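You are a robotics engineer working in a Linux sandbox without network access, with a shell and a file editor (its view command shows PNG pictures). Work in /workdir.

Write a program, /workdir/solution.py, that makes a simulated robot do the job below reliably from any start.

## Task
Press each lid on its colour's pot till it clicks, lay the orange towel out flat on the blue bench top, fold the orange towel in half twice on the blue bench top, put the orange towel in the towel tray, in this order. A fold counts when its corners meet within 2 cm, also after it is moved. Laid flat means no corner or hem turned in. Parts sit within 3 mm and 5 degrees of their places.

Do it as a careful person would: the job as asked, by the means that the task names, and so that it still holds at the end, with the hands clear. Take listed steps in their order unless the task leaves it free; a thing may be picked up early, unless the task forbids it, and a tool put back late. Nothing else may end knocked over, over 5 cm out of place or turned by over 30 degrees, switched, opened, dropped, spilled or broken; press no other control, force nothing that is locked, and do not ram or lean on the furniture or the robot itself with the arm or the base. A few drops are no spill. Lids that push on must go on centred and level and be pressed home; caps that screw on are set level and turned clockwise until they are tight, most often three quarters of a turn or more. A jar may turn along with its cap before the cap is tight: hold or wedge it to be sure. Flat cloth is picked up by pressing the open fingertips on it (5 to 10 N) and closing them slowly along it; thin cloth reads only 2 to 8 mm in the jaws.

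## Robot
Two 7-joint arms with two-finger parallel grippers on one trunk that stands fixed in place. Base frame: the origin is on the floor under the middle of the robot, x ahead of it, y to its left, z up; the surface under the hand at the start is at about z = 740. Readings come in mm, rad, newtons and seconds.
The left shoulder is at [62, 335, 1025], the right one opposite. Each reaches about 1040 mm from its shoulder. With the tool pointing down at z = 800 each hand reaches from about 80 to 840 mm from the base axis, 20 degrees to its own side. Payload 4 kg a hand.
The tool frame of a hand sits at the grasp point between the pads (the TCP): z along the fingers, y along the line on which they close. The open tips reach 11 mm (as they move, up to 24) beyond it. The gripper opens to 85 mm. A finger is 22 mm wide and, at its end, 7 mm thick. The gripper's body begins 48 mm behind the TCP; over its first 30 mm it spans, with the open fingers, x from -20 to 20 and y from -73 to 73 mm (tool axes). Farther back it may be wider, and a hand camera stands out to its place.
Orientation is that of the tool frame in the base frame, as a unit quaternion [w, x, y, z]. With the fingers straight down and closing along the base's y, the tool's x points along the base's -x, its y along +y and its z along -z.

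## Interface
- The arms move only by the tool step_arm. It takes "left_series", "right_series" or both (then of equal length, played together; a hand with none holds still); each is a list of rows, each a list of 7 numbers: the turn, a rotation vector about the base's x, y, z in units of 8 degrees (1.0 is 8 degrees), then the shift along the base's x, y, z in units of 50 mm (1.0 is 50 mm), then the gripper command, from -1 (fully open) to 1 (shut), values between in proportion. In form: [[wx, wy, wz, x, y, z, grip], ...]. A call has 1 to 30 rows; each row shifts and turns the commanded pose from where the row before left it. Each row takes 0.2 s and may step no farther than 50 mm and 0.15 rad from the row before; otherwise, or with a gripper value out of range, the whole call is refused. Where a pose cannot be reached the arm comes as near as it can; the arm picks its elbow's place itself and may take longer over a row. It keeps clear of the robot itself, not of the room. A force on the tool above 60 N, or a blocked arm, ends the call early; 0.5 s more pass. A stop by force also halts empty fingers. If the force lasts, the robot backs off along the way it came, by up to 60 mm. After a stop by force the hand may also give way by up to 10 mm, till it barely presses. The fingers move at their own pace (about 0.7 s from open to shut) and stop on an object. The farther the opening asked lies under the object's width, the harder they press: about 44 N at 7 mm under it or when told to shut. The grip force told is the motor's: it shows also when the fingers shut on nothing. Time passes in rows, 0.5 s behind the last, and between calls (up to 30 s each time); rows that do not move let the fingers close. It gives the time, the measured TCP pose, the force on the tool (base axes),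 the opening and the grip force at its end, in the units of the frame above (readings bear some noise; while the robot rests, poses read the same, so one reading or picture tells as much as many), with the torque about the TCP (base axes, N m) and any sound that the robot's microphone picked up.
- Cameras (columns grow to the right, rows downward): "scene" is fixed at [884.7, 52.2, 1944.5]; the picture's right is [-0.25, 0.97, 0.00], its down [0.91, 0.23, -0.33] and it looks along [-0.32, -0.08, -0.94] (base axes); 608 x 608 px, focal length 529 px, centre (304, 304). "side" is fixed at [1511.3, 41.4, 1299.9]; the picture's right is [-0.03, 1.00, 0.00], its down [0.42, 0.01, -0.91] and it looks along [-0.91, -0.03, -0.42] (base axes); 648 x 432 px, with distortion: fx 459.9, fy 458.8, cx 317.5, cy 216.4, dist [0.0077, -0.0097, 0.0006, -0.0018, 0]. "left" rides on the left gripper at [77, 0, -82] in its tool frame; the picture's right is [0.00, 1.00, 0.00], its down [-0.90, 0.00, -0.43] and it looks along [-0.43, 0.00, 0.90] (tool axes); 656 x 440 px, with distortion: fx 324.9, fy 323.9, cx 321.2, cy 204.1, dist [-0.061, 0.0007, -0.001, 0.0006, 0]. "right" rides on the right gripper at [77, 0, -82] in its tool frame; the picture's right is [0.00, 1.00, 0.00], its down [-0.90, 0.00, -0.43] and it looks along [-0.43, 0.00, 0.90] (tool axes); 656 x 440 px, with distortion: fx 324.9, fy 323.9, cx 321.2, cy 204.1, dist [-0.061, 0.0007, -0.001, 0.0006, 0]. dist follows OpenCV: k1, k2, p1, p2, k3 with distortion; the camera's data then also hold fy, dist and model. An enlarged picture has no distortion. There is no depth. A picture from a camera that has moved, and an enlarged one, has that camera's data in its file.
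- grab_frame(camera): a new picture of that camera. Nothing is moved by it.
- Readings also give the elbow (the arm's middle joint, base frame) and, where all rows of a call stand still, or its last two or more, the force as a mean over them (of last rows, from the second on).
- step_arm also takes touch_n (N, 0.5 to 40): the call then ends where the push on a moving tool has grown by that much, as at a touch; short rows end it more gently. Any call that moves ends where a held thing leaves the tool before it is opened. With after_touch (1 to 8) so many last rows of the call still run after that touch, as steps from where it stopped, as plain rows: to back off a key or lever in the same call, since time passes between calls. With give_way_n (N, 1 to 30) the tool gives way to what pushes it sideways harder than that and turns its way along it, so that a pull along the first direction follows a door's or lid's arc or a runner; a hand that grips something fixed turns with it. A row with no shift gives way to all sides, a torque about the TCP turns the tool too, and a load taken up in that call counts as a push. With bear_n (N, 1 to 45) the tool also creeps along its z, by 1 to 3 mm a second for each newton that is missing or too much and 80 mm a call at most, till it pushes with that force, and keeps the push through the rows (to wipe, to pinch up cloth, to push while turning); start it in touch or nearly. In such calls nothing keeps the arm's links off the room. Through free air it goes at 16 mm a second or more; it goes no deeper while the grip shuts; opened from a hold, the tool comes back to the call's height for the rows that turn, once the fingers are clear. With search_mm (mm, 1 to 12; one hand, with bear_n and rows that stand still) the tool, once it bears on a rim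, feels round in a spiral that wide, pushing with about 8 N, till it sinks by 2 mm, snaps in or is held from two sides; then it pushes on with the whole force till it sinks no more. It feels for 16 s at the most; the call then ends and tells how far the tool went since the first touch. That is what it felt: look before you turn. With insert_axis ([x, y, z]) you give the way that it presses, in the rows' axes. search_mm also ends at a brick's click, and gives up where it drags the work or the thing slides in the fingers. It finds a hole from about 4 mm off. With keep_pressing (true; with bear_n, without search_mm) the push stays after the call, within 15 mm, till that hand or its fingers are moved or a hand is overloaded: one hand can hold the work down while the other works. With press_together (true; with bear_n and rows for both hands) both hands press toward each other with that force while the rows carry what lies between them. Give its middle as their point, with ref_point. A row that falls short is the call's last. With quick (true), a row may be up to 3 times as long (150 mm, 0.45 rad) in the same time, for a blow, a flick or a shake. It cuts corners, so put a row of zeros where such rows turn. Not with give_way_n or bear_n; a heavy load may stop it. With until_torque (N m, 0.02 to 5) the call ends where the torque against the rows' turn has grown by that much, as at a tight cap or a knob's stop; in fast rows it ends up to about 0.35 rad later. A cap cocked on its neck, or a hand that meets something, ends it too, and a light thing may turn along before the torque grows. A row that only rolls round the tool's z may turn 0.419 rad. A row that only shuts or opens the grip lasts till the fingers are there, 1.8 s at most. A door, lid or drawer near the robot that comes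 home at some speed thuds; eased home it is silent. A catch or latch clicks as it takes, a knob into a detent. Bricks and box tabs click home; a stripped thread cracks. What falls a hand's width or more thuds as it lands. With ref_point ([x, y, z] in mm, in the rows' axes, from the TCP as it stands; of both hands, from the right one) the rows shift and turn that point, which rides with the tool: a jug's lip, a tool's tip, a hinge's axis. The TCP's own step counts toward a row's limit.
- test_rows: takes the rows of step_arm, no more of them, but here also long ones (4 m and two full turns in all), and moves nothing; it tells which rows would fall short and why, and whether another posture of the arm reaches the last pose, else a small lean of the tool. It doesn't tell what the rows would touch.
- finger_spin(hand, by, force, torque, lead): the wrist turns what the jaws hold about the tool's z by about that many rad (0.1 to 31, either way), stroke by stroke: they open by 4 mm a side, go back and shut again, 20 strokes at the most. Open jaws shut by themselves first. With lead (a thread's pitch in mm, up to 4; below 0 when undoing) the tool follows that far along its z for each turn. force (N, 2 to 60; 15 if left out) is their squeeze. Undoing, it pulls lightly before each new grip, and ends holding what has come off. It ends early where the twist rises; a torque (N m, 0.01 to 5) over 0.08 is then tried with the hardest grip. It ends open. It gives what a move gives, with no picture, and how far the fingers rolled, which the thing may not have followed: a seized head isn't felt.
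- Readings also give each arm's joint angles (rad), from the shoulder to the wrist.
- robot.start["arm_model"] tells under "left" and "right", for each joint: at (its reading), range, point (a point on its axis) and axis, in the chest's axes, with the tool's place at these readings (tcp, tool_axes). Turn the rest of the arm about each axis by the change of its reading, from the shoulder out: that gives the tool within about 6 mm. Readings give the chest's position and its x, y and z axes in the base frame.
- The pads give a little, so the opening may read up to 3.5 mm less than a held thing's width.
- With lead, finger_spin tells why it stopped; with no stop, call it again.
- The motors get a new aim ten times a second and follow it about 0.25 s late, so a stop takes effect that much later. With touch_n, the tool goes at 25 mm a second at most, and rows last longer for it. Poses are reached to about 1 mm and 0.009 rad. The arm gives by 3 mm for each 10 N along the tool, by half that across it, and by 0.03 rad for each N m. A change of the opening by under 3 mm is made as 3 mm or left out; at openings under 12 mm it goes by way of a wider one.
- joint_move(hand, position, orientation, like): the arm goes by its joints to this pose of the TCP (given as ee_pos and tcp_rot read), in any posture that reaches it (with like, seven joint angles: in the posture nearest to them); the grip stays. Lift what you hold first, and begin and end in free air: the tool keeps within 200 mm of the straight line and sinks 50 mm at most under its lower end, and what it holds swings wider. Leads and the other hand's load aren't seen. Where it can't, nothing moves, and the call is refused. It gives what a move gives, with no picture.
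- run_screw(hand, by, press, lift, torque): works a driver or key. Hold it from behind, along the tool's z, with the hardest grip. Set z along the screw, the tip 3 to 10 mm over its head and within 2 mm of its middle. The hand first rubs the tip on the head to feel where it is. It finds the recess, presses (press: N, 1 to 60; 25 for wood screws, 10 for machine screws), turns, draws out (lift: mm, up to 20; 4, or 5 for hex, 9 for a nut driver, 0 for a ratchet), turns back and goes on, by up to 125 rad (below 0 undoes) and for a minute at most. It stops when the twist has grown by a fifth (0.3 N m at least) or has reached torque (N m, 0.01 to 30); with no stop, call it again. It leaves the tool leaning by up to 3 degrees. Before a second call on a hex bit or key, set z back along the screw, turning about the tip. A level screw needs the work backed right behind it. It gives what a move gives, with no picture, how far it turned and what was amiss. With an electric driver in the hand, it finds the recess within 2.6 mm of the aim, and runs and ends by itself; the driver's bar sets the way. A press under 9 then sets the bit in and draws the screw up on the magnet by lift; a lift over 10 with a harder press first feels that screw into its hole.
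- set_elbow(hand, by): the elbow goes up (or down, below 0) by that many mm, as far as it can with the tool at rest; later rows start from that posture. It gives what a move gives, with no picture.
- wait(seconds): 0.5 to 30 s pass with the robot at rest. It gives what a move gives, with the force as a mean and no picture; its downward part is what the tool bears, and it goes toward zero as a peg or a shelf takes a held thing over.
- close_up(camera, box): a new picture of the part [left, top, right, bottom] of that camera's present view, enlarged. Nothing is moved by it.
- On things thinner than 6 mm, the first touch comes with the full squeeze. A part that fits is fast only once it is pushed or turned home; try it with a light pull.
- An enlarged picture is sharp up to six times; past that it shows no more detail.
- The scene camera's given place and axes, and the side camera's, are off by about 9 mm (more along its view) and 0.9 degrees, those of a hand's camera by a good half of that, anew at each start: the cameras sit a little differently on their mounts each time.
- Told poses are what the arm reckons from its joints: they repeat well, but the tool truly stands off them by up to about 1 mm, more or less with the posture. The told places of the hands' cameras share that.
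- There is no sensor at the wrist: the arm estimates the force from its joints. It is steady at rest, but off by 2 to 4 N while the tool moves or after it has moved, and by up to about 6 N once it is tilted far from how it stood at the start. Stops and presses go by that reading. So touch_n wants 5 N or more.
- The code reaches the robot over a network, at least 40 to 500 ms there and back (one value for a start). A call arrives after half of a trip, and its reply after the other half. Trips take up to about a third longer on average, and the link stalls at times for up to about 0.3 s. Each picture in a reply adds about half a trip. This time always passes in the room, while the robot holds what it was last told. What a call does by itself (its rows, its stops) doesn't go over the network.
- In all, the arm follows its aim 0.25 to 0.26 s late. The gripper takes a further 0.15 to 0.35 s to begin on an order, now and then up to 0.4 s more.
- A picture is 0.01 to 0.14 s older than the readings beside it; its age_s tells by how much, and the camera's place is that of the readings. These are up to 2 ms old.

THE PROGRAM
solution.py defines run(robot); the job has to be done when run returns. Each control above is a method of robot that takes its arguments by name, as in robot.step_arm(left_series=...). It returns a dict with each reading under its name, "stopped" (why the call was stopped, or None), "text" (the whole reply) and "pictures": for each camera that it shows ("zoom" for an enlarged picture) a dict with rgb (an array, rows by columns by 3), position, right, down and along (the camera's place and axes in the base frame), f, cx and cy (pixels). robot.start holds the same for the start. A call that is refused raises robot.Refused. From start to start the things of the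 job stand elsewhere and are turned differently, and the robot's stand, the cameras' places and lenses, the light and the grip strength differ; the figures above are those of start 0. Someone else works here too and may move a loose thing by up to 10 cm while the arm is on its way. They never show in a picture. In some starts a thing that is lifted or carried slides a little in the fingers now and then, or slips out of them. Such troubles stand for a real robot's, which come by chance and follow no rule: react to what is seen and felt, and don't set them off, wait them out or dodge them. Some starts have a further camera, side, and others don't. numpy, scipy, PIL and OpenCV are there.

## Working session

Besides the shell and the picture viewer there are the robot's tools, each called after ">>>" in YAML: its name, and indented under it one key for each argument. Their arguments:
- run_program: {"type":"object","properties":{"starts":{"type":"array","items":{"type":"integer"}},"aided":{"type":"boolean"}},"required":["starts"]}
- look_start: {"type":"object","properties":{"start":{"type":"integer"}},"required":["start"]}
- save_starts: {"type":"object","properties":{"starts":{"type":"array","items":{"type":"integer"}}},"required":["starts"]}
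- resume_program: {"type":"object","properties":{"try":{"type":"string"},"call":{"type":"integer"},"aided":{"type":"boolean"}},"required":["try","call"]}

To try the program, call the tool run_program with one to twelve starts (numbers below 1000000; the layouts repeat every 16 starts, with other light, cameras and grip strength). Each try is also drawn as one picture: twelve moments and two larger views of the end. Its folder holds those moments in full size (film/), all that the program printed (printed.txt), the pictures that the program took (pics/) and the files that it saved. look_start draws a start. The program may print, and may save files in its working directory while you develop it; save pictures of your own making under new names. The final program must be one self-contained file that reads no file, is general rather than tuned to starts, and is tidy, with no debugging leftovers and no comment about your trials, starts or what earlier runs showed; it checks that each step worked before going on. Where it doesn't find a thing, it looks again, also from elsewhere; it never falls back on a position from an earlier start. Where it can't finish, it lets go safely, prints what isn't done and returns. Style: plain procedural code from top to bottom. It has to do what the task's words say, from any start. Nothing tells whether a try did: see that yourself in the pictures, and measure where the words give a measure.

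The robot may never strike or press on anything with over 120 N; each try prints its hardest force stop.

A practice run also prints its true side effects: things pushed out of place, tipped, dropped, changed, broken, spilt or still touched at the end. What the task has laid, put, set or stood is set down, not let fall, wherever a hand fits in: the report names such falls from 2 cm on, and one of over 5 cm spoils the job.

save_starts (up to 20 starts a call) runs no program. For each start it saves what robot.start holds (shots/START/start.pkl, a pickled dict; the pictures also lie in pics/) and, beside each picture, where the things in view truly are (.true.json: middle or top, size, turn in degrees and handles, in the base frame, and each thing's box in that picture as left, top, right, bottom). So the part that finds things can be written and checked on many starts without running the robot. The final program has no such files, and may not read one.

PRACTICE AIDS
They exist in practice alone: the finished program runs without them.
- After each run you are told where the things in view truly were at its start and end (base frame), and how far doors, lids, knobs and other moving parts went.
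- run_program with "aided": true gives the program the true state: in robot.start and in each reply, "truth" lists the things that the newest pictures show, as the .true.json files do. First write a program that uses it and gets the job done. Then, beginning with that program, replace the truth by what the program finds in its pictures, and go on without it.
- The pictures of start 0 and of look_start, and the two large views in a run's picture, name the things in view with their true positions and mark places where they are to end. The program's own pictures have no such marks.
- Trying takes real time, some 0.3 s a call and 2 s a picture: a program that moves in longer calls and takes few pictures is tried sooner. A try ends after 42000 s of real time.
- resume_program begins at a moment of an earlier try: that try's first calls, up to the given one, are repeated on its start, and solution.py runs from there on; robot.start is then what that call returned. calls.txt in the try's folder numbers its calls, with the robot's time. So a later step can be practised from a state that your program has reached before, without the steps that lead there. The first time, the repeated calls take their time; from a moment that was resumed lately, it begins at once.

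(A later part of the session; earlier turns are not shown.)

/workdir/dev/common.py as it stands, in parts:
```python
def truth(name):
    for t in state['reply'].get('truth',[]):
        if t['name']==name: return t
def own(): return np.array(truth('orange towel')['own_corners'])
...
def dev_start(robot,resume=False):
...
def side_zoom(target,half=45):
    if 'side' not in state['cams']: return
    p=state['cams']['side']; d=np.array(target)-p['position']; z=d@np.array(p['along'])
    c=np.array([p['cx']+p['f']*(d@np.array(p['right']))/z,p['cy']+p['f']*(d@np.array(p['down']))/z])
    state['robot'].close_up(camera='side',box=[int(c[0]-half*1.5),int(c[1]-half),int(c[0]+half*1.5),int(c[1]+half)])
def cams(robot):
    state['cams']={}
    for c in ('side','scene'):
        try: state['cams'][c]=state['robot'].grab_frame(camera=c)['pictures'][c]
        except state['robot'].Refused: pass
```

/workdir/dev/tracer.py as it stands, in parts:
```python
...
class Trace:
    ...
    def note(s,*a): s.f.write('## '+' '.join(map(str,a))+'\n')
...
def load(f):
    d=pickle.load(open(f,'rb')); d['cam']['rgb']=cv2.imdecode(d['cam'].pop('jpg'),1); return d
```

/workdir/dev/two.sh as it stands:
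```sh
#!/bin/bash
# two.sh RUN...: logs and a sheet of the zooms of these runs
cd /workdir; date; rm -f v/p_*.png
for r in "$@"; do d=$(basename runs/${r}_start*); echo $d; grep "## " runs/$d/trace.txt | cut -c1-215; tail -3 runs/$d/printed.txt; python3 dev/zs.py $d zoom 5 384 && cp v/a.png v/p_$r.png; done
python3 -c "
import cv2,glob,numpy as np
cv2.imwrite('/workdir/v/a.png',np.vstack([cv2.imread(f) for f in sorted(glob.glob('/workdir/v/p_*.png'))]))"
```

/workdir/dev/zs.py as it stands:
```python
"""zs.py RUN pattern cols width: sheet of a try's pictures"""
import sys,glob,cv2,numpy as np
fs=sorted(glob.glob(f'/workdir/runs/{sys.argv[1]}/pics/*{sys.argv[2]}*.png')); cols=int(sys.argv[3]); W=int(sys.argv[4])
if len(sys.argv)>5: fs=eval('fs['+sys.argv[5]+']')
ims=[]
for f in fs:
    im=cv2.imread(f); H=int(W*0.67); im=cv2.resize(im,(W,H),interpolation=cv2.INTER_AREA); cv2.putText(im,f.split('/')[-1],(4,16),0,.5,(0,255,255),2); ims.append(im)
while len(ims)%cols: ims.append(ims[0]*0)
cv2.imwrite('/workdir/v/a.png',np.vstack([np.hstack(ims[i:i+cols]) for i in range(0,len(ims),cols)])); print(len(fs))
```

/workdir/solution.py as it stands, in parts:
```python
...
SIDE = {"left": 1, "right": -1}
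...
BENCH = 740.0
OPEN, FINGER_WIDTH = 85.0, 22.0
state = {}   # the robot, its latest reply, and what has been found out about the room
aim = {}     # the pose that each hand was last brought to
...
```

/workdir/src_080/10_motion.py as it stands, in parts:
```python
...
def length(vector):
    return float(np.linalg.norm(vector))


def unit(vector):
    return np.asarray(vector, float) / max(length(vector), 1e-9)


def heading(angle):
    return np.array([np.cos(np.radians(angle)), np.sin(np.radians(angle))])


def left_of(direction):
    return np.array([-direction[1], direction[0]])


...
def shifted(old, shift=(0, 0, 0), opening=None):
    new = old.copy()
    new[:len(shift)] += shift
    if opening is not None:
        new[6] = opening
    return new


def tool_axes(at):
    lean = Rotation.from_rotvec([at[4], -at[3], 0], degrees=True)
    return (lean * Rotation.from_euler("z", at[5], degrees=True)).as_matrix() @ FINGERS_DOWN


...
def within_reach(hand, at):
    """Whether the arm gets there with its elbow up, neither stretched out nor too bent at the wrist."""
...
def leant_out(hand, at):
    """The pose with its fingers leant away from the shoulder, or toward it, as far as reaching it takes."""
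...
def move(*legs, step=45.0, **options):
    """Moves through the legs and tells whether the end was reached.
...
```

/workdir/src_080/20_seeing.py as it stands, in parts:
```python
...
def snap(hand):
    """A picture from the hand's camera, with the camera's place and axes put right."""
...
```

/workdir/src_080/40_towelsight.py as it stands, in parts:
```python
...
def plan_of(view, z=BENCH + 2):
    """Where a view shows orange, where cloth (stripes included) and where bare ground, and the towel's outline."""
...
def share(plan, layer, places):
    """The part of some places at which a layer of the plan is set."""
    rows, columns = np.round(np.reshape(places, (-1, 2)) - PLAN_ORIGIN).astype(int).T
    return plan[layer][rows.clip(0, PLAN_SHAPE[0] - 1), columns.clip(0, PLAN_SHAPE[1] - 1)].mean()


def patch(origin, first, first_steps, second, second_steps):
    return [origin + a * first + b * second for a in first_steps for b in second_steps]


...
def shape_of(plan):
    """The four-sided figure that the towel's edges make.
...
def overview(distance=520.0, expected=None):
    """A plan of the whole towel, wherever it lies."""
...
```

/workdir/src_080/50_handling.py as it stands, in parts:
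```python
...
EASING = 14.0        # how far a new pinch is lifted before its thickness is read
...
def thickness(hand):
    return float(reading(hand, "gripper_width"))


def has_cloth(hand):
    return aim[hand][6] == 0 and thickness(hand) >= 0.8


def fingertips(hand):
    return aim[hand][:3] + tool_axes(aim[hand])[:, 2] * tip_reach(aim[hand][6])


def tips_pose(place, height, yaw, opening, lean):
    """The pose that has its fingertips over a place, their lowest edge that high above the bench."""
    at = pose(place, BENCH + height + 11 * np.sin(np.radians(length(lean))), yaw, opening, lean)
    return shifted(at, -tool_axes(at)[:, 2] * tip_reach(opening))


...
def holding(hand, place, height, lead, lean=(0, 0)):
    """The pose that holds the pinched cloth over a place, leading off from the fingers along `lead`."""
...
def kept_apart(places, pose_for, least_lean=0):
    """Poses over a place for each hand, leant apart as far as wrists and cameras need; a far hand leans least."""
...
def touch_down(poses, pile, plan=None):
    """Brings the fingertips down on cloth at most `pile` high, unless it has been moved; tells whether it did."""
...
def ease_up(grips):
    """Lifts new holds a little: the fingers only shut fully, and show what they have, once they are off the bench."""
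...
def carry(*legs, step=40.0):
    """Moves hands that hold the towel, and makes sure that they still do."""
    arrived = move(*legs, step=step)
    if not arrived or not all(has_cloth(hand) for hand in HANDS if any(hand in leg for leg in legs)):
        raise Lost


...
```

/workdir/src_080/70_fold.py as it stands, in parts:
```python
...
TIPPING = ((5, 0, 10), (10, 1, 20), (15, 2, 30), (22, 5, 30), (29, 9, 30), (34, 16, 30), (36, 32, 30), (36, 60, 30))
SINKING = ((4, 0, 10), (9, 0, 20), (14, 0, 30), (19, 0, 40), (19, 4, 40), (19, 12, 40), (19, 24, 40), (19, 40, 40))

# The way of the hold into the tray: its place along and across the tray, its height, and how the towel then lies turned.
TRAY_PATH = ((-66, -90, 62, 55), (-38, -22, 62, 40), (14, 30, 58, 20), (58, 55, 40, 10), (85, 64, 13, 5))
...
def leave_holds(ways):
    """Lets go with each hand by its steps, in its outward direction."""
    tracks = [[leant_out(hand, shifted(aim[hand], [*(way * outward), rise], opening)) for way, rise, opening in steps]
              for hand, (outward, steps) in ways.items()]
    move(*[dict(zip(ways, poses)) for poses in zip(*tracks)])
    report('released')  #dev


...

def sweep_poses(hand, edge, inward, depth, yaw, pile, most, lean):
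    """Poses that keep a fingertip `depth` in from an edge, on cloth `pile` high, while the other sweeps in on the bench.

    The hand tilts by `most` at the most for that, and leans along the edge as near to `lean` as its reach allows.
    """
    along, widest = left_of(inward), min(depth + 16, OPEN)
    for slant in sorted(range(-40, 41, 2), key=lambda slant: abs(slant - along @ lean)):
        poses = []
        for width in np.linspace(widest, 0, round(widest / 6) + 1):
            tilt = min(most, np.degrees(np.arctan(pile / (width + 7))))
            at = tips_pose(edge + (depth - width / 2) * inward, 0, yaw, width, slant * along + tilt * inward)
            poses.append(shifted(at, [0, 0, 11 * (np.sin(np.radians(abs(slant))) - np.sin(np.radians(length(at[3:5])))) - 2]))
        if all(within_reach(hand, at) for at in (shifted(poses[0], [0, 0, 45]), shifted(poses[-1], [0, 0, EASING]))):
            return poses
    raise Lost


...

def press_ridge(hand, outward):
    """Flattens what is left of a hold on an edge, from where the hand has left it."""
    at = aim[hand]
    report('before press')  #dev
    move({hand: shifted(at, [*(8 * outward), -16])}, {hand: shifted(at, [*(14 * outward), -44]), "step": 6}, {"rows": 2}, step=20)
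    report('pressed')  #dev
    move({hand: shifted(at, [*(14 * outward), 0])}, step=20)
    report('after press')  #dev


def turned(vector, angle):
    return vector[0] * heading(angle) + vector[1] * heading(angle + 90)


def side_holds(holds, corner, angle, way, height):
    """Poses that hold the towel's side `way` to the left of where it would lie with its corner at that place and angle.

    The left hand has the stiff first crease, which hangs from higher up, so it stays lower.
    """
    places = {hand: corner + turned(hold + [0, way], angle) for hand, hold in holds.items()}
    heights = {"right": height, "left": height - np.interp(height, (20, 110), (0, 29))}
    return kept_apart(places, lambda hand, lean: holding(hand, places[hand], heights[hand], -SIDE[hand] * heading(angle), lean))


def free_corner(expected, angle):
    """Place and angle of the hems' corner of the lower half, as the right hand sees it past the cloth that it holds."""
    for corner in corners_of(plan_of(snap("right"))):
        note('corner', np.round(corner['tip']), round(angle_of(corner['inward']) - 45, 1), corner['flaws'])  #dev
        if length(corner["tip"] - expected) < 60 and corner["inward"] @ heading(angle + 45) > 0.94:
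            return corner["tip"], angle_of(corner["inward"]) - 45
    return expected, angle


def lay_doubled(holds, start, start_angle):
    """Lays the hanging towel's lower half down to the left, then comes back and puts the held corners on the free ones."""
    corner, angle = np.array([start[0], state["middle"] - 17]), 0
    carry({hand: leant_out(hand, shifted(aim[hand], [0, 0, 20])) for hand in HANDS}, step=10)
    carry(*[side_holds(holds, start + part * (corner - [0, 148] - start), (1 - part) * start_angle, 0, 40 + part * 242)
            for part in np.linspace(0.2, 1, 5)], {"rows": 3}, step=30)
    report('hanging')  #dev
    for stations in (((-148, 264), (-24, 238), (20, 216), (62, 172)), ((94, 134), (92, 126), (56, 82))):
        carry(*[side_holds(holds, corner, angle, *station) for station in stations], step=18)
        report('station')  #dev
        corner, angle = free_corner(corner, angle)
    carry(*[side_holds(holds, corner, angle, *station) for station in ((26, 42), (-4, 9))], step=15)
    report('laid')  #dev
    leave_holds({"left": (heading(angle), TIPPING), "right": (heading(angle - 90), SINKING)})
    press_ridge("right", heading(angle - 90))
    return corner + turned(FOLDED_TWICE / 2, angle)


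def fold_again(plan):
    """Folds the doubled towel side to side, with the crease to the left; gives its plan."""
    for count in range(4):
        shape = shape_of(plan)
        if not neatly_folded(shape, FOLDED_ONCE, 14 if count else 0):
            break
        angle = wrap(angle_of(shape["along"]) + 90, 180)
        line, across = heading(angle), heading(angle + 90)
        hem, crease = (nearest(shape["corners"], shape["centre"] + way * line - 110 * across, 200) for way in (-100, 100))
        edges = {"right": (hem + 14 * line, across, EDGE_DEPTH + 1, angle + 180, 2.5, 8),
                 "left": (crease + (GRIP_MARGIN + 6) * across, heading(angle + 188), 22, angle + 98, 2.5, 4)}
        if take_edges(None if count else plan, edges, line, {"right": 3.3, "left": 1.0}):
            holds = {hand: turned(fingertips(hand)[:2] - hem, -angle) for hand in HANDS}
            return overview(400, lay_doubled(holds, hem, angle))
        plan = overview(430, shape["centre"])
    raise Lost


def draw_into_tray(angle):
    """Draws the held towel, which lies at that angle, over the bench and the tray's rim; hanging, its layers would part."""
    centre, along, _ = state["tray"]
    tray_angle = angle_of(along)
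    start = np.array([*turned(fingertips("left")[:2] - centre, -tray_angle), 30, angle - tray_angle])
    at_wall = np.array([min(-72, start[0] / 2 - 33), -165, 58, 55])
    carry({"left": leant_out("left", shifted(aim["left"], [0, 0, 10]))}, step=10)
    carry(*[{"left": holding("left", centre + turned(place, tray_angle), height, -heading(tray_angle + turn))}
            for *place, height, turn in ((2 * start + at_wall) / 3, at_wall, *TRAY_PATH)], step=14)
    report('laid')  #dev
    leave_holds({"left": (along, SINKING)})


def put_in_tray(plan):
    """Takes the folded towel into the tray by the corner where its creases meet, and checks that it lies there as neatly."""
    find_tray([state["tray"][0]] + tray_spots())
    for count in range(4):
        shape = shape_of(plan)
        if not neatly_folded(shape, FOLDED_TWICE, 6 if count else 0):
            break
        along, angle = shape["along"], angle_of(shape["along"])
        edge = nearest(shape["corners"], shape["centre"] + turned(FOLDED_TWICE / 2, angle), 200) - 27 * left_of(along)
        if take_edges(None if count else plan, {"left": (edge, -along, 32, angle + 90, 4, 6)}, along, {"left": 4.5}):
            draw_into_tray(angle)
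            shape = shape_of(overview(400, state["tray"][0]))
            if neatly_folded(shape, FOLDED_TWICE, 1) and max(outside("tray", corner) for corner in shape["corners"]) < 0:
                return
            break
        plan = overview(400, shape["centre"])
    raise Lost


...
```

View /workdir/v/a.png

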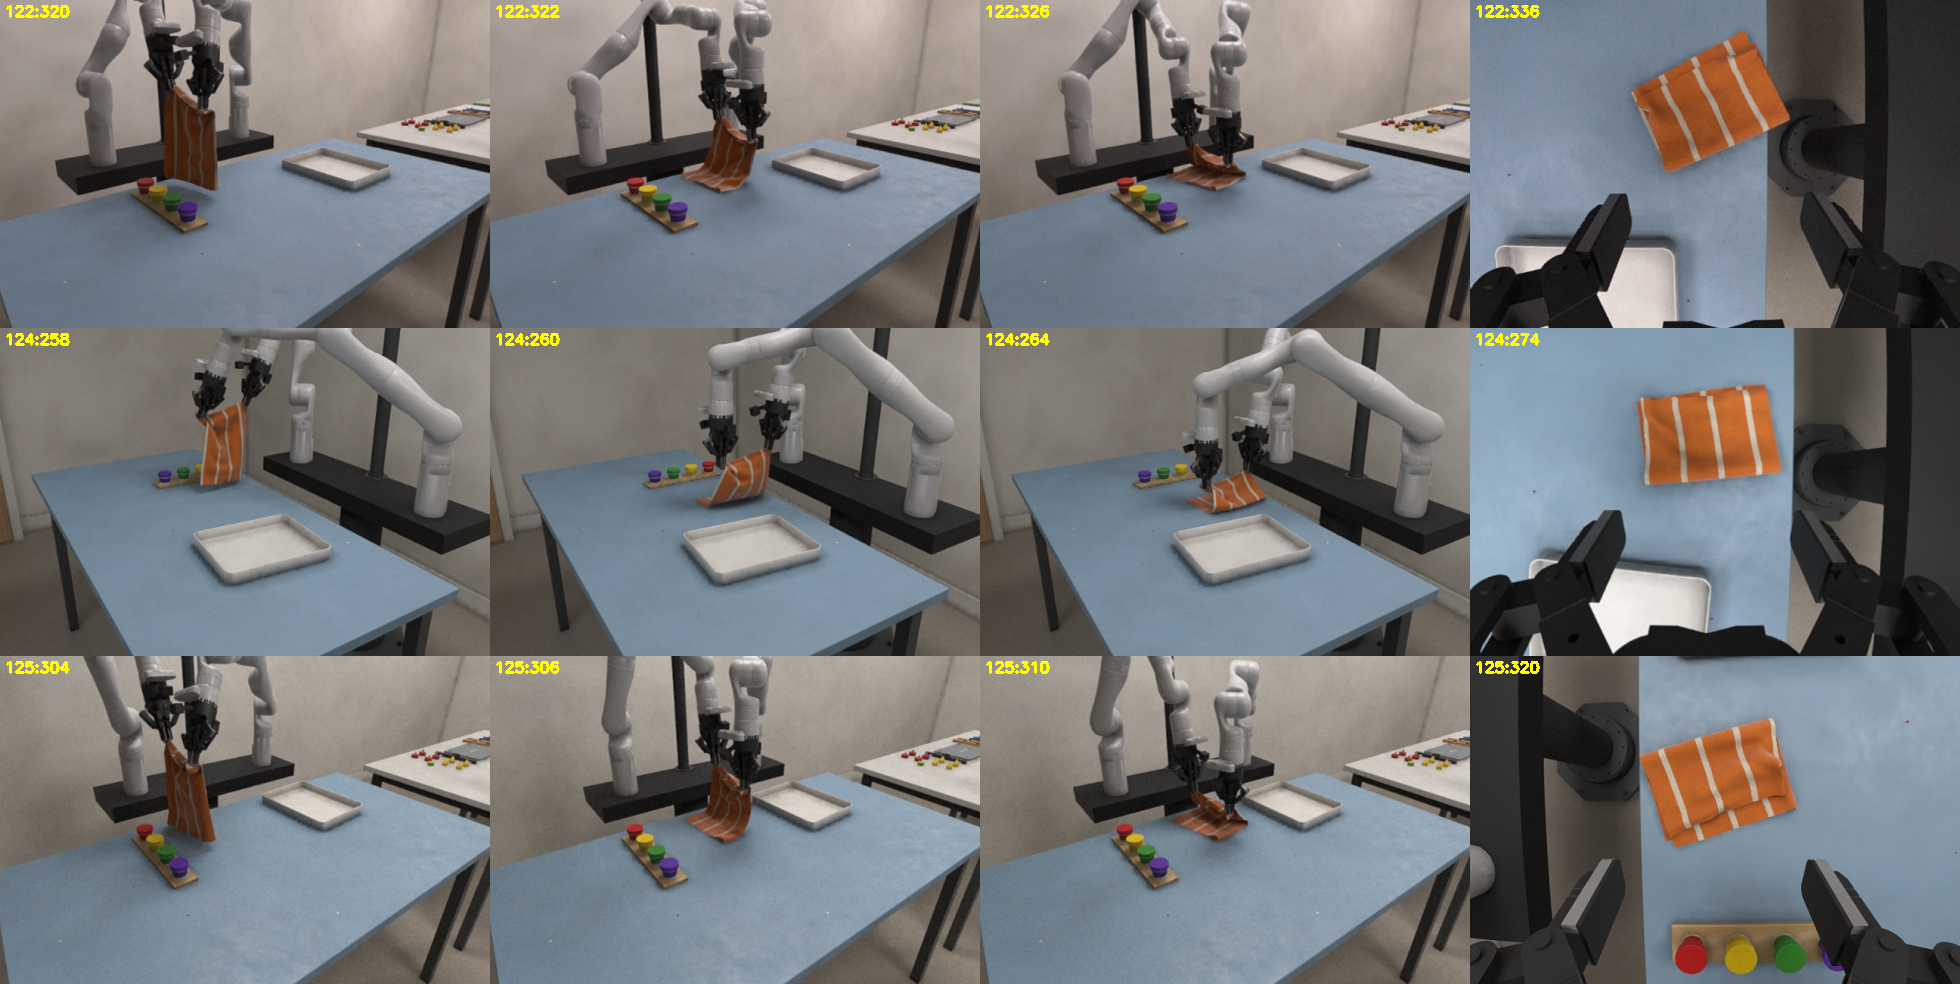

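```bash
cd /workdir && grep -h -B3 "would meet\|meet" runs/*/trace.txt | cut -c1-210 | tail -60; cat src/40_towelsight.py
```

```text
     !! right hand out of reach, approached as far as the arm can: row 1 (row 1: the arm would meet the other arm; short by 41.0 mm and 0.0 rad)
--
     towel [[632, -164, 825], [484, -190, 750], [624, 150, 741], [521, 80, 753]] open=0.45 top=825.0
275 step travel<look<take_other_end_of_hem left_=15 t=525.9 real=6412
     l [421.1, -29.8, 1003.9] F=[3.8, 0.1, -1.0] w=85.3 g=0.0 q=[0.6, 0.3, -0.2, 1.7, 0.1, 0.7, -0.1]
     !! left hand out of reach, approached as far as the arm can: row 15 (row 15: the arm would meet the other arm; short by 22.0 mm and 0.105 rad)
--
## examine left [ 455. -171.] [(array([ 454., -173.]), array([0.31, 0.49, 0.74, 0.  , 0.  , 0.  ]))]
330 step travel<touch_down left_=5 t=675.2 real=9579
     l [439.1, -152.9, 878.0] F=[3.4, -0.7, -0.6] w=40.0 g=0.1 q=[1.1, 0.7, 0.1, 1.5, 0.1, 0.7, -0.7]
     !! left hand out of reach, approached as far as the arm can: row 2 (row 2: the arm would meet the other arm; short by 15.0 mm and 0.105 rad)
331 step travel<touch_down left_=2 t=676.2 real=9596
     l [439.1, -152.8, 878.0] F=[3.4, -0.7, -0.5] w=40.0 g=0.2 q=[1.1, 0.7, 0.1, 1.5, 0.1, 0.7, -0.7]
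     !! left hand out of reach, approached as far as the arm can: row 1 (row 1: the arm would meet the other arm; short by 26.0 mm and 0.0 rad)
--
     l [439.1, -152.8, 878.0] F=[3.4, -0.8, -0.6] w=49.9 g=0.1 q=[1.1, 0.7, 0.1, 1.5, 0.1, 0.7, -0.7]
333 step withdraw<let_go<put_down left_=3 t=679.0 real=9644
     l [439.1, -152.8, 878.0] F=[3.4, -0.7, -0.6] w=49.9 g=0.0 q=[1.1, 0.7, 0.1, 1.5, 0.1, 0.7, -0.7]
     !! left hand out of reach, approached as far as the arm can: row 1 (row 1: the arm would meet the other arm; short by 17.0 mm and 0.0 rad)
--
     towel [[569, -352, 749], [691, -381, 769], [605, -81, 741], [722, -66, 742]] open=0.43 top=833.0
306 step travel<look<take_other_end_of_hem left_=23 t=633.5 real=9438
     l [521.4, -181.3, 1004.3] F=[-0.7, 0.3, 2.0] w=85.3 g=0.1 q=[0.8, 0.7, -0.2, 1.1, 0.1, 1.0, -0.2]
     !! left hand out of reach, approached as far as the arm can: row 22 (row 22: the arm would meet the other arm; short by 9.0 mm and 0.087 rad)
--
     towel [[452, -156, 750], [628, -327, 792], [456, -34, 745], [652, 99, 741]] open=0.52 top=821.0
215 step travel<look<take_other_end_of_hem left_=9 t=329.4 real=2629
     l [428.8, -117.6, 1001.9] F=[-0.9, 0.4, 1.9] w=85.3 g=0.1 q=[0.6, 0.5, -0.4, 1.5, 0.2, 0.8, -0.1]
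     !! left hand out of reach, approached as far as the arm can: row 9 (row 9: the arm would meet the other arm; short by 29.0 mm and 0.035 rad)
--
## examine left [ 453. -156.] [(array([ 451., -156.]), array([0.26, 0.43, 0.42, 0.  , 0.  , 0.  ]))]
222 step travel<touch_down left_=5 t=335.0 real=2803
     l [463.1, -139.6, 867.4] F=[-1.1, -0.5, 1.4] w=40.3 g=0.0 q=[0.6, 0.8, -0.4, 1.3, 0.3, 0.9, -0.1]
     !! left hand out of reach, approached as far as the arm can: row 3 (row 3: the arm would meet the other arm; short by 16.0 mm and 0.105 rad)
223 step travel<touch_down left_=2 t=335.8 real=2827
     l [462.9, -139.3, 868.7] F=[-0.6, -0.3, 1.3] w=40.3 g=0.0 q=[0.6, 0.8, -0.4, 1.3, 0.3, 0.9, -0.1]
     !! left hand out of reach, approached as far as the arm can: row 1 (row 1: the arm would meet the other arm; short by 30.0 mm and 0.0 rad)
--
     l [462.9, -139.3, 868.7] F=[-0.7, -0.3, 1.3] w=50.4 g=0.0 q=[0.6, 0.8, -0.4, 1.3, 0.3, 0.9, -0.1]
225 step withdraw<let_go<put_down left_=3 t=340.5 real=2972
     l [460.3, -134.8, 893.4] F=[-1.3, -2.3, -0.1] w=50.4 g=0.0 q=[0.3, 1.3, -1.6, 1.3, 1.4, 1.5, -0.7]
     !! left hand out of reach, approached as far as the arm can: row 2 (row 2: the arm would meet the other arm; short by 8.0 mm and 0.0 rad)
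--
     l [632.5, 56.9, 833.6] F=[-2.0, 1.0, 0.2] w=50.4 g=0.0 q=[0.1, 1.1, -0.9, 1.0, 0.8, 1.3, 0.4]
352 step travel<look<take_other_end_of_hem left_=9 t=645.9 real=9150
     l [430.0, -113.1, 1000.7] F=[-2.5, -1.6, 2.0] w=85.3 g=0.1 q=[0.3, 0.6, -1.0, 1.5, 0.7, 1.0, -0.4]
     !! left hand out of reach, approached as far as the arm can: row 9 (row 9: the arm would meet the other arm; short by 32.0 mm and 0.052 rad)
--
## LG after press tips [501, 257, 58] [669, 265, 55] c0,c3,c2,c1 [[490, 266, 7], [485, 271, 7], [632, 336, 5], [487, 266, 5]] most 161 top 41.0 [(40.3, 0.0), (40.3, 0.1)] leans [17.  3.] [-0.  0.]
35 step cross<travel<park right=21 t=533.4 real=271
     r [495.2, 255.3, 852.6] F=[0.1, 1.4, -3.8] w=40.3 g=0.1 q=[1.2, 1.1, 0.5, 0.8, -0.2, 1.1, -1.0]
     !! right hand out of reach, approached as far as the arm can: row 2 (row 2: the arm would meet the other arm; short by 17.0 mm and 0.0 rad)
--
     !! right hand out of reach, approached as far as the arm can: row 1
38 step cross<travel<park right=20 t=537.3 real=274
     r [495.3, 255.6, 863.6] F=[0.1, 2.3, -2.6] w=85.3 g=0.0 q=[1.1, 1.0, 0.3, 0.8, -0.0, 1.1, -1.1]
     !! right hand out of reach, approached as far as the arm can: row 1 (row 1: the arm would meet the other arm; short by 7.0 mm and 0.0 rad)
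39 step travel<park<look_down right=2 t=538.0 real=275
     r [495.3, 255.6, 863.6] F=[0.2, 2.3, -2.5] w=85.3 g=0.1 q=[1.1, 1.0, 0.3, 0.8, -0.0, 1.1, -1.1]
     !! right hand out of reach, approached as far as the arm can: row 1 (row 1: the arm would meet the other arm; short by 33.0 mm and 0.0 rad)


# ---------------------------------------------------------------- seeing the towel

TOWEL_LENGTH, TOWEL_WIDTH = 426.0, 294.0


def plan_of(view, z=BENCH + 2):
    """Where a view shows orange, where cloth (stripes included) and where bare ground, and the towel's outline."""
    rgb = redrawn(view, z)
    hsv = cv2.cvtColor(rgb, cv2.COLOR_RGB2HSV)
    orange = tinted(hsv, 19, 10, 0.45)
    if orange.any():
        hue, saturation, brightness = np.median(hsv[orange], axis=0)
        orange = tinted(hsv, hue, 7, max(0.45, 0.68 * saturation)) & (hsv[..., 2] > 0.33 * brightness)
    orange = cv2.morphologyEx(orange.astype(np.uint8), cv2.MORPH_OPEN, disc_kernel(2))
    cloth = cv2.morphologyEx(orange, cv2.MORPH_CLOSE, disc_kernel(9))
    cloth = cv2.morphologyEx(cloth, cv2.MORPH_OPEN, disc_kernel(3))
    return {"orange": orange, "cloth": cloth, "bare": (cloth == 0) & (hsv[..., 2] > 0.25),
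            "rgb": rgb,  #dev
            "outline": largest_outline(cloth, 2500)}


def share(plan, layer, places):
    """The part of some places at which a layer of the plan is set."""
    rows, columns = np.round(np.reshape(places, (-1, 2)) - PLAN_ORIGIN).astype(int).T
    return plan[layer][rows.clip(0, PLAN_SHAPE[0] - 1), columns.clip(0, PLAN_SHAPE[1] - 1)].mean()


def patch(origin, first, first_steps, second, second_steps):
    return [origin + a * first + b * second for a in first_steps for b in second_steps]


def evenly_spaced(outline):
    closed = np.vstack([outline, outline[:1]])
    closed[1:-1] = (closed[:-2] + closed[1:-1] + closed[2:]) / 3
    run = np.append(0, np.cumsum(np.linalg.norm(np.diff(closed, axis=0), axis=1)))
    return np.column_stack([np.interp(np.arange(0, run[-1]), run, closed[:, axis]) for axis in (0, 1)])


def fit_line(points):
    """A point on the line, its direction from the first point to the last, and the scatter about it."""
    middle = points.mean(0)
    along, across = np.linalg.svd(points - middle, full_matrices=False)[2]
    return middle, along * np.sign(along @ (points[-1] - points[0])), np.std(points @ across)


def crossing(start, first, end, second):
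    """Where the line from `start` along `first` meets that from `end` along `second`."""
    return start + first * np.linalg.solve(np.column_stack([first, -second]), end - start)[0]


def stripe_mismatch(plan, start, hem, side):
    """Near 0 where the cloth is plain along that hem and then shows one stripe running with it."""
    profile = np.array([share(plan, "orange", patch(start, hem, range(7, 45, 2), side, [way])) for way in range(60)])
    stripe = 18 + np.argmin(profile[18:56])
    return profile[stripe] + 1 - profile[5:stripe - 10].mean()


def corners_of(plan):
    """The points that stick out of the towel's outline, those most like a corner of its own first.

    Each has its tip, the directions of its hem and side, and a flaw: under 1 for a corner that is square,
    has straight edges, lies clear on the bench and shows the first stripe along its hem.
    """
    if len(plan["outline"]) == 0:
        return []
    points = evenly_spaced(plan["outline"])
    before, after = np.roll(points, 28, 0), np.roll(points, -28, 0)
    bulge = np.linalg.norm(points - (before + after) / 2, axis=1)
    corners = []
    for index in np.argsort(-bulge):
        if bulge[index] < 9:
            break
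        nearby = np.take(bulge, range(index - 20, index + 21), mode="wrap")
        if bulge[index] < nearby.max() or not share(plan, "cloth", (before[index] + after[index]) / 2):
            continue
        (start, first, wobble), (end, second, waver) = (
            fit_line(np.take(points, index + way * np.arange(7, 52), 0, mode="wrap")) for way in (1, -1))
        skew = abs(np.degrees(np.arccos(np.clip(first @ second, -1, 1))) - 90)
        tip = points[index]
        if skew < 40:
            tip = crossing(start, first, end, second)
        mismatch, hem, side = min(((stripe_mismatch(plan, tip, hem, side), hem, side)
                                   for hem, side in ((first, second), (second, first))), key=lambda fit: fit[0])
        around = patch(tip, hem, range(0, 41, 8), side, [-8]) + patch(tip, side, range(0, 41, 8), hem, [-8])
        flaws = [skew / 20, max(wobble, waver) / 2.2, length(tip - points[index]) / 9, mismatch / 0.5,
                 (1 - share(plan, "bare", around)) / 0.4, 1.5 * (tip[0] < state["near"] + 6)]
        corners.append({"tip": tip if length(tip - points[index]) < 9 else points[index], "hem": hem, "side": side,
                        "inward": unit(hem + side), "flaw": max(flaws), "woven": max(flaws) < 1.3})
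        corners[-1]['flaws'] = np.round(flaws, 2)  #dev
    return sorted(corners, key=lambda corner: corner["flaw"])


def hem_end(plan, corner):
    """Follows a hem from its corner along the outline; gives its other end, or None if too little of it is bare."""
    points = evenly_spaced(plan["outline"])
    start = np.argmin(np.linalg.norm(points - corner["tip"], axis=1))
    track = max((np.take(points, start + way * np.arange(350), 0, mode="wrap") for way in (1, -1)),
                key=lambda track: (track[40] - track[0]) @ corner["hem"])
    for end in range(60, 330):
        back = unit(track[end - 55] - track[end])
        if unit(track[end] - track[end + 12]) @ back < np.cos(np.radians(40)):
            break
    sense = np.sign(left_of(corner["hem"]) @ corner["side"])
    stretches = [(track[way], unit(track[way + 50] - track[way])) for way in range(20, end - 80, 20)]
    striped = [stripe_mismatch(plan, place, hem, sense * left_of(hem)) < 0.5 for place, hem in stretches]
    tip, side = track[end + 4], -sense * left_of(back)
    if not 215 < length(tip - corner["tip"]) < TOWEL_WIDTH + 14 or np.mean(striped) < 0.8:
        return None
    return {"tip": tip, "hem": back, "side": side, "inward": unit(back + side), "flaw": 2.0, "woven": True}


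def bare_hems(plan):
    """The hems that lie open to the hands, the best first, each as its clean corner and its other end."""
    corners = corners_of(plan)
    hems = []
    for corner in corners:
        end = hem_end(plan, corner) if corner["flaw"] < 1.2 else None
        if end:
            match = [other for other in corners if length(other["tip"] - end["tip"]) < 16 and other["flaw"] < 1]
            hems.append((corner, match[0] if match and match[0]["hem"] @ end["hem"] > 0.8 else end))
    return sorted(hems, key=lambda hem: 20 * (hem[0]["flaw"] + hem[1]["flaw"]) - length(hem[0]["tip"] - hem[1]["tip"]))


def shape_of(plan):
    """The four-sided figure that the towel's edges make.

    It has a centre, a long axis, sizes and corners; `gaps` tells how far the cloth stays short of each corner,
    `ends` how much the lengths of facing edges differ, and `stray` how crooked the worst edge is.
    """
    points = evenly_spaced(plan["outline"])
    centre, along, sizes = box_round(points)
    edges = []
    for outward, half in zip((along, left_of(along), -along, -left_of(along)), np.tile(sizes / 2, 2)):
        ahead, aside = (points - centre) @ outward, (points - centre) @ left_of(outward)
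        abreast = np.abs(aside) < 0.7 * (sizes.sum() / 2 - half)
        on_edge = abreast & (ahead > min(half / 2, ahead[abreast].max() - 10))
        edges.append(fit_line(points[on_edge][np.argsort(aside[on_edge])]))
    corners = np.array([crossing(*edge[:2], *following[:2]) for edge, following in zip(edges, edges[1:] + edges[:1])])
    lengths = np.linalg.norm(corners - np.roll(corners, -1, 0), axis=1).reshape(2, 2)
    shape = {"centre": corners.mean(0), "along": unit(corners[0] - corners[1] + corners[3] - corners[2]),
             "sizes": lengths.mean(0), "ends": np.ptp(lengths, axis=0), "corners": corners,
             "gaps": np.linalg.norm(points - corners[:, None], axis=2).min(1), "stray": max(edge[2] for edge in edges)}
    note('shape', np.round(shape['centre']), round(angle_of(shape['along'])), *[np.round(shape[k], 1) for k in ('sizes', 'ends', 'gaps', 'stray')])  #dev
    return shape


def on_stripe(plan, place, across):
    """The place moved along `across` onto the middle of the stripe beside it."""
    ways = np.arange(-20, 21)
    pale = [1.001 - share(plan, "orange", patch(place, across, [way], left_of(across), range(-10, 11, 2)))
            for way in ways]
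    return place + across * np.average(ways, weights=pale)


def edge_near(plan, place, inward):
    """The place moved along `inward` onto the edge of the cloth beside it."""
    ways = np.arange(-32, 33)
    covered = sum(share(plan, "cloth", patch(place, inward, [way], left_of(inward), range(-12, 13, 2))) for way in ways)
    return place + inward * (ways[-1] + 1 - covered)


def undisturbed(plan, hands):
    """Whether these hands' cameras see the towel where the plan has it."""
    roomy = {"cloth": cv2.dilate(plan["cloth"], disc_kernel(12))}
    seen = [plan_of(snap(hand), BENCH + 4)["outline"] for hand in hands]
    note('undisturbed', [round(share(roomy, 'cloth', o), 3) if len(o) else None for o in seen])  #dev
    return all(len(outline) and share(roomy, "cloth", outline) > 0.9 for outline in seen)


def overview(distance=520.0, expected=None):
    """A plan of the whole towel, wherever it lies."""
    spots = [strip_place(*spot) for spot in ((230, 0), (230, 200), (230, -200), (430, 0), (230, 400), (230, -400))]
    for spot in spots if expected is None else [expected] + spots:
        for _ in range(3):
            plan = plan_of(look_down("left" if spot[1] > -120 else "right", spot, distance))
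            if len(plan["outline"]) == 0:
                break
            seen = (plan["outline"].min(0) + plan["outline"].max(0)) / 2
            if abs(seen[1] - spot[1]) < 35 and abs(seen[0] - spot[0]) < 120:
                break
            spot = seen
        if len(plan["outline"]):
            report('overview')  #dev
            return plan
    raise Trouble("the towel was not found")
```

```bash
cd /workdir && python3 - <<'E'
s=open('src/70_fold.py').read()
a=s.index('def sweep_poses'); b=s.index('def press_ridge')
s=s[:a]+'''def sweep_poses(hand, edge, inward, depth, yaw, pile):
    """Poses that keep a fingertip `depth` in from an edge, on cloth `pile` high, while the other sweeps in on the bench.

    The hand leans along the edge only where its reach demands it, as the lowest layer slips under a slanting fingertip.
    """
    along, widest = left_of(inward), min(depth + 16, OPEN)
    for slant in sorted(range(-40, 41, 2), key=abs):
        poses = []
        for width in np.linspace(widest, 0, round(widest / 4) + 1):
            tilt = min(6, np.degrees(np.arctan(pile / (width + 7))))
            at = tips_pose(edge + (depth - width / 2) * inward, 0, yaw, width, slant * along + tilt * inward)
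            poses.append(shifted(at, [0, 0, 11 * (np.sin(np.radians(abs(slant))) - np.sin(np.radians(length(at[3:5])))) - 2]))
        if all(within_reach(hand, at) for at in (shifted(poses[0], [0, 0, 45]), shifted(poses[-1], [0, 0, EASING]))):
            return poses
    raise Lost


def holds_all_layers(hand, inward):
    """Whether the hand has cloth and has left no layer lying on the bench outside its fingers."""
    outside_fingers = patch(fingertips(hand)[:2], unit(tool_axes(aim[hand])[:2, 0]), range(-2, 13, 2), -inward, range(10, 17, 2))
    seen = share(plan_of(snap(hand)), "orange", outside_fingers)
    note('layers', hand, thickness(hand), round(seen, 2))  #dev
    return has_cloth(hand) and seen < 0.3


def take_edges(plan, edges, line):
    """Takes all layers of the towel at an edge with each hand and lifts them a little; tells whether it has them.

    Loose layers do not follow a pinch from above, so one fingertip pins them and the other sweeps them up against it.
    """
    tracks = {hand: sweep_poses(hand, *edge) for hand, edge in edges.items()}
    empty = list(edges)
    for count in range(3):
        if not touch_down({hand: tracks[hand][0] for hand in empty}, 12, None if count else plan):
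            return False
        report('down')  #dev
        rows = max(len(tracks[hand]) for hand in empty)
        move({"rows": 4}, *[{hand: shifted(tracks[hand][max(0, len(tracks[hand]) - left)], [0, 0, aim[hand][2] - tracks[hand][0][2]])
                             for hand in empty} for left in range(rows - 1, 0, -1)], bear_n=10)
        report('shut')  #dev
        ease_up({hand: (edges[hand][0], None, -SIDE[hand] * line) for hand in empty})
        move({hand: leant_out(hand, shifted(aim[hand], [0, 0, BENCH + 32 - fingertips(hand)[2]])) for hand in edges}, step=10)
        report('eased')  #dev
        empty = [hand for hand in edges if not holds_all_layers(hand, edges[hand][1])]
        if not empty:
            return True
        move({hand: shifted(aim[hand], [0, 0, -24]) for hand in edges}, step=10)
        leave_holds({hand: (-edges[hand][1], SINKING) for hand in (empty if count < 2 else edges)})
    return False


'''+s[b:]
a=s.index('def side_holds'); b=s.index('def free_corner')
s=s[:a]+'''def side_holds(holds, corner, angle, way, height, lag):
    """Poses that hold the towel's side `way` to the left of where it would lie with its corner at that place and angle.

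    The left hand has the stiff first crease, which bends in a wider arc, so it stays lower and lags by an angle.
    """
    places = {hand: corner + turned([0, way], angle) + turned(hold, angle - lag) for hand, hold in holds.items()}
    heights = {"right": height, "left": height - np.interp(height, (20, 110), (0, 29))}
    return kept_apart(places, lambda hand, lean: holding(hand, places[hand], heights[hand], -SIDE[hand] * heading(angle - lag), lean))


'''+s[b:]
a=s.index('def lay_doubled'); b=s.index('    leave_holds({"left": (heading(angle), TIPPING)')
s=s[:a]+'''def lay_doubled(holds, start, start_angle):
    """Lays the hanging towel's lower half down to the left, then comes back and puts the held corners on the free ones."""
    corner, angle = np.array([start[0], state["middle"] - 17]), 0
    way, _, lag = FOLD_PATH[0][0]
    carry(*[side_holds(holds, start + part * (corner + [0, way] - start), (1 - part) * start_angle, 0, 40 + part * 242, part * lag)
            for part in np.linspace(0.2, 1, 5)], {"rows": 3}, step=30)
    report('hanging')  #dev
    for index, stations in enumerate(FOLD_PATH):
        if index:
            corner, angle = free_corner(corner, angle)
        carry(*[side_holds(holds, corner, angle, *station) for station in stations], step=16)
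        report('station')  #dev
'''+s[b:]
s=s.replace('''# The way of the hold into the tray''','''# The way of the holds in the second fold, with a look between its stretches: to the left, height, lag of the left hand.
FOLD_PATH = (((-148, 264, 11), (-24, 238, 11), (20, 216, 11), (62, 172, 11)), ((94, 134, 11), (92, 126, 10), (56, 82, 6)),
             ((26, 42, 2), (-4, 9, 0)))

# The way of the hold into the tray''')
s=s.replace('angle + 180, 2.5, 8)','angle + 180, 2)').replace('angle + 98, 2.5, 4)','angle + 98, 2)').replace('edges, line, {"right": 3.3, "left": 1.0})','edges, line)')
s=s.replace('angle + 90, 4, 6)}, along, {"left": 4.5})','angle + 90, 4)}, along)')
s=s.replace('''    carry({"left": leant_out("left", shifted(aim["left"], [0, 0, 10]))}, step=10)\n''','')
open('src/70_fold.py','w').write(s)
E
cat > dev/exp37.py <<'E'
import os
def lg(tag):
    o=own(); note('LG',tag,'tips',np.round(fingertips('right')-[0,0,740]).astype(int).tolist(),np.round(fingertips('left')-[0,0,740]).astype(int).tolist(),np.round(o-[0,0,740]).astype(int).tolist(),'most',round(max(length(p-q) for p in o for q in o)),thickness('right'),thickness('left'),np.round(aim['right'][3:5]),np.round(aim['left'][3:5]))
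def report(tag):
    if truth('orange towel') and tag not in('down','shut','before press','pressed'): lg(tag)
    if tag in('station','hanging') and 'side' in state['cams']: side_zoom((fingertips('left')+fingertips('right'))*[.5,.5,.25]+[0,0,370],40+(fingertips('right')[2]-740)/5)
def P(lags,ways=(-148,-24,20,62,94,92,56,26,-4),hs=(264,238,216,172,134,126,82,42,9),cuts=(4,7)):
    st=list(zip(ways,hs,lags)); c=(0,*cuts,len(st)); return tuple(tuple(st[a:b]) for a,b in zip(c,c[1:]))
V={87:P([0]*9),88:P([11,11,11,11,11,10,6,2,0]),89:P([16,16,16,16,15,13,6,2,0],(-148,-24,20,58,78,74,48,20,-4),(264,238,216,172,134,120,82,42,9))}
def run(robot):
    n=int(os.path.basename(os.getcwd()).split('_')[0])
    dev_start(robot,True); state['half width']=240; cams(robot)
    globals()['FOLD_PATH']=V.get(n,FOLD_PATH)
    plan=overview(430,own().mean(0)[:2]+[100,0])
    try:
        plan=fold_again(plan); shape_of(plan); note('STAGE fold2')
        if n not in V: put_in_tray(plan); note('STAGE tray')
    except Lost: note('LOST',__import__('traceback').format_exc().split('File')[-2:])
E
grep -n "def survey" -A28 src/30_lids.py | head -50; python3 - <<'E'
import pickle,sys
sys.path.insert(0,'/workdir/dev')
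from tracer import load
import glob
M=pickle.load(open('/workdir/dev/mounts.pkl','rb'))
for s in (112,113,114,115,116,117,120,122,124,125,126):
    M[s]=load(sorted(glob.glob(f'/workdir/runs/080_start{s}/shot_*.pkl'))[-1])['mount']
pickle.dump(M,open('/workdir/dev/mounts.pkl','wb')); print(M[113])
E
python3 build.py dev/common.py dev/exp37.py
```

```text
104:def survey():
105-    state.update(pots={}, lids={})
106-    find_pots()
107-    calibrate("right", [((0, -70), 190, -90), ((0, 40), 260, -80), ((0, 0), 380, 0), ((0, -40), 230, 90),
108-                        ((0, 70), 190, 80), ((70, 0), 220, 40), ((-70, 0), 220, -40)])
109-    for spot in POT_SIDE_SPOTS[:2]:
110-        note_lids(look("right", spot, BENCH, 430))
111-    park("right")
112-    move({"right": shifted(aim["right"], [-100, -60, 0])})
113-    calibrate("left", [((0, 0), 330, 0), ((0, 20), 230, -50), ((0, 0), 280, 60), ((-40, 30), 200, 10),
114-                       ((60, 30), 260, -20), ((0, 60), 300, 30), ((-60, 0), 320, -60)])
115-    park("left")
116-
117-
118-def find_lid(colour):
119-    """Looks round until the lid is seen on the bench: where it lay last, then all over this side."""
120-    spots = [state["lids"].pop(colour)] if colour in state["lids"] else []
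121-    for turn in (0, 70, -70):
122-        for spot in spots + POT_SIDE_SPOTS:
123-            if colour in note_lids(look("right", spot, BENCH, 430, turn)):
124-                return
125-    raise Trouble(f"the {colour} lid was not found")
126-
127-
128-def lid_grip(colour):
129-    """The pose that takes a lid by its rim with the most room for the fingers.
130-
131-    A far lid is reached by leaning about the closing line, which keeps it level between the pads.
132-    """
{'left': array([-1.18875371e+01, -2.40355311e+00,  8.45731094e+00,  6.50068148e-03,
        1.07463533e-02,  2.13712832e-03]), 'right': array([ 6.37095643e+00,  3.75762548e+00, -5.65243340e+00,  3.66841907e-03,
       -8.28137304e-03, -1.42969364e-03])}
1711 lines
```

>>> resume_program:
  try: "080_start113"
  call: 260
  aided: true

```text
start 113: the program ran to its end; ended at 554 s after 52 calls; force stops 0; side effects: none; picture: runs/087_start113/film.png
truly, at the start (base frame, mm): red pot lid middle [498.0, -451.0, 746.0], turned -143.0 degrees; yellow pot lid middle [761.0, -437.0, 746.0], turned 164.0 degrees; green pot lid middle [372.0, -310.0, 746.0], turned 126.0 degrees; purple pot lid middle [460.0, -354.0, 746.0], turned -104.0 degrees; orange towel middle [543.0, 25.0, 758.0], its own corners [[528.0, -24.0, 741.0], [603.0, -65.0, 762.0], [643.0, 60.0, 741.0], [446.0, 154.0, 741.0]], 26% lying open; blue bench top top [680.0, 50.0, 740.0], turned -90.0 degrees; tray top [537.0, 434.0, 744.0], turned -109.0 degrees; towel tray middle [537.0, 434.0, 757.0], turned -109.0 degrees
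truly, at the end (base frame, mm): red pot lid middle [406.0, -250.0, 783.0], turned -114.0 degrees; yellow pot lid middle [482.0, -250.0, 783.0], turned -176.0 degrees; green pot lid middle [558.0, -250.0, 783.0], turned 130.0 degrees; purple pot lid middle [634.0, -250.0, 783.0], turned -93.0 degrees; orange towel middle [498.0, 13.0, 746.0], its own corners [[380.0, 14.0, 751.0], [383.0, -22.0, 741.0], [372.0, 6.0, 742.0], [389.0, 6.0, 743.0]], 26% lying open; blue bench top top [680.0, 50.0, 740.0], turned -90.0 degrees; tray top [537.0, 434.0, 744.0], turned -109.0 degrees; towel tray middle [537.0, 434.0, 757.0], turned -109.0 degrees
```

```bash
cd /workdir && bash dev/two.sh 087 | grep -v "slack"; grep '!!' runs/087*/trace.txt | cut -c1-150
```

```text
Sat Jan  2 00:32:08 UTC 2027
087_start113
## LG overview tips [392, -555, 249] [466, 107, 315] [[367, -117, 1], [367, 176, 1], [364, 178, 2], [364, -120, 2]] most 298 85.2 85.2 [0. 0.] [ -0. -23.]
## shape [469.  25.] 90 [293.8 209.4] [4.8 0.5] [3.3 3.9 0.9 0.8] 1.1
## undisturbed [np.float64(1.0), np.float64(1.0)]
## pinched right [ 377. -124.] w 2.4 g 29.6 lean 6 twist 180
## pinched left [572. -94.] w 2.4 g 29.5 lean 6 twist 82
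## LG eased tips [377, -92, 32] [550, -97, 32] [[365, -109, 13], [370, 172, 1], [366, 173, 2], [372, -92, 32]] most 282 2.4 2.4 [-0.  6.] [-6. -1.]
## layers right 2.4 1.0
## layers left 2.4 0.0
## LG released tips [377, -112, 50] [549, -97, 8] [[362, -115, 7], [370, 172, 1], [366, 173, 2], [371, -108, 5]] most 288 39.6 2.4 [0. 6.] [-6. -1.]
## pinched right [ 377. -124.] w 2.7 g 29.4 lean 6 twist 180
## LG eased tips [377, -93, 32] [549, -97, 33] [[365, -94, 39], [368, 172, 1], [364, 170, 2], [372, -94, 34]] most 269 2.7 2.4 [0. 6.] [-6. -1.]
## layers right 2.7 0.16
## layers left 2.4 0.0
## LG hanging tips [377, -108, 285] [549, -111, 253] [[363, -108, 289], [383, -103, 4], [368, -111, 16], [371, -109, 287]] most 286 2.7 2.4 [16. -0.] [ 3. -3.]
## LG station tips [376, 102, 174] [550, 99, 143] [[362, 102, 178], [386, -44, 1], [367, -27, 2], [371, 102, 175]] most 231 2.7 2.4 [12.  0.] [-0. -0.]
## corner [487. 146.] -86.8 [0.19 0.17 0.2  0.   0.   0.  ]
## corner [538. 151.] -176.9 [0.3  0.19 0.15 0.   1.25 0.  ]
## corner [543. -27.] 96.7 [0.1  0.31 0.23 0.   1.46 0.  ]
## corner [326.  94.] -45.3 [1.26 1.22 0.29 1.31 0.42 1.5 ]
## corner [463. 144.] -172.6 [0.33 0.11 0.33 1.58 0.   0.  ]
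## corner [395. -44.] 26.3 [1.9  0.98 0.46 1.08 0.   0.  ]
## corner [369. -22.] -16.0 [1.93 1.08 0.34 1.68 0.   0.  ]
## LG station tips [406, 58, 84] [571, 7, 63] [[393, 61, 89], [385, -21, 1], [370, 0, 2], [401, 58, 86]] most 121 2.7 2.4 [12. -4.] [-0.  0.]
## corner [400. 145.] -104.2 [0.28 0.6  0.22 0.   0.   0.  ]
## corner [560. 114.] -191.7 [0.47 0.16 0.54 0.42 1.25 0.  ]
## corner [515. -41.] 78.4 [0.36 0.46 0.13 0.21 1.25 0.  ]
## corner [374.   5.] -31.2 [1.84 1.24 0.21 1.79 0.   0.  ]
## LG station tips [399, 20, 11] [546, -71, 9] [[387, 27, 16], [381, -19, 2], [371, 8, 3], [394, 22, 13]] most 48 2.7 2.4 [10. -7.] [-2.  1.]
## LG released tips [389, 4, 53] [577, -89, 69] [[381, 14, 13], [383, -22, 1], [372, 6, 2], [387, 6, 3]] most 38 39.9 30.3 [10. -7.] [-2.  1.]
## LG after press tips [382, -8, 53] [577, -89, 69] [[380, 14, 11], [383, -22, 1], [372, 6, 2], [389, 6, 3]] most 37 39.9 30.3 [10. -7.] [-2.  1.]
## LG overview tips [392, -556, 248] [502, 87, 285] [[380, 14, 11], [383, -22, 1], [372, 6, 2], [389, 6, 3]] most 37 85.2 85.2 [-0.  0.] [  0. -23.]
## shape [496.   9.] -24 [214.2 144.4] [4.  9.2] [ 2.7  1.5 19.1  3.2] 3.7
## STAGE fold2
4
     !! stopped in row 4 (right hand): the force on the tool changed by as much as was asked; the commanded pose now lies on the row's line, as far al
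     !! stopped in row 4 (right hand): the force on the tool changed by as much as was asked; the commanded pose now lies on the row's line, as far al
```

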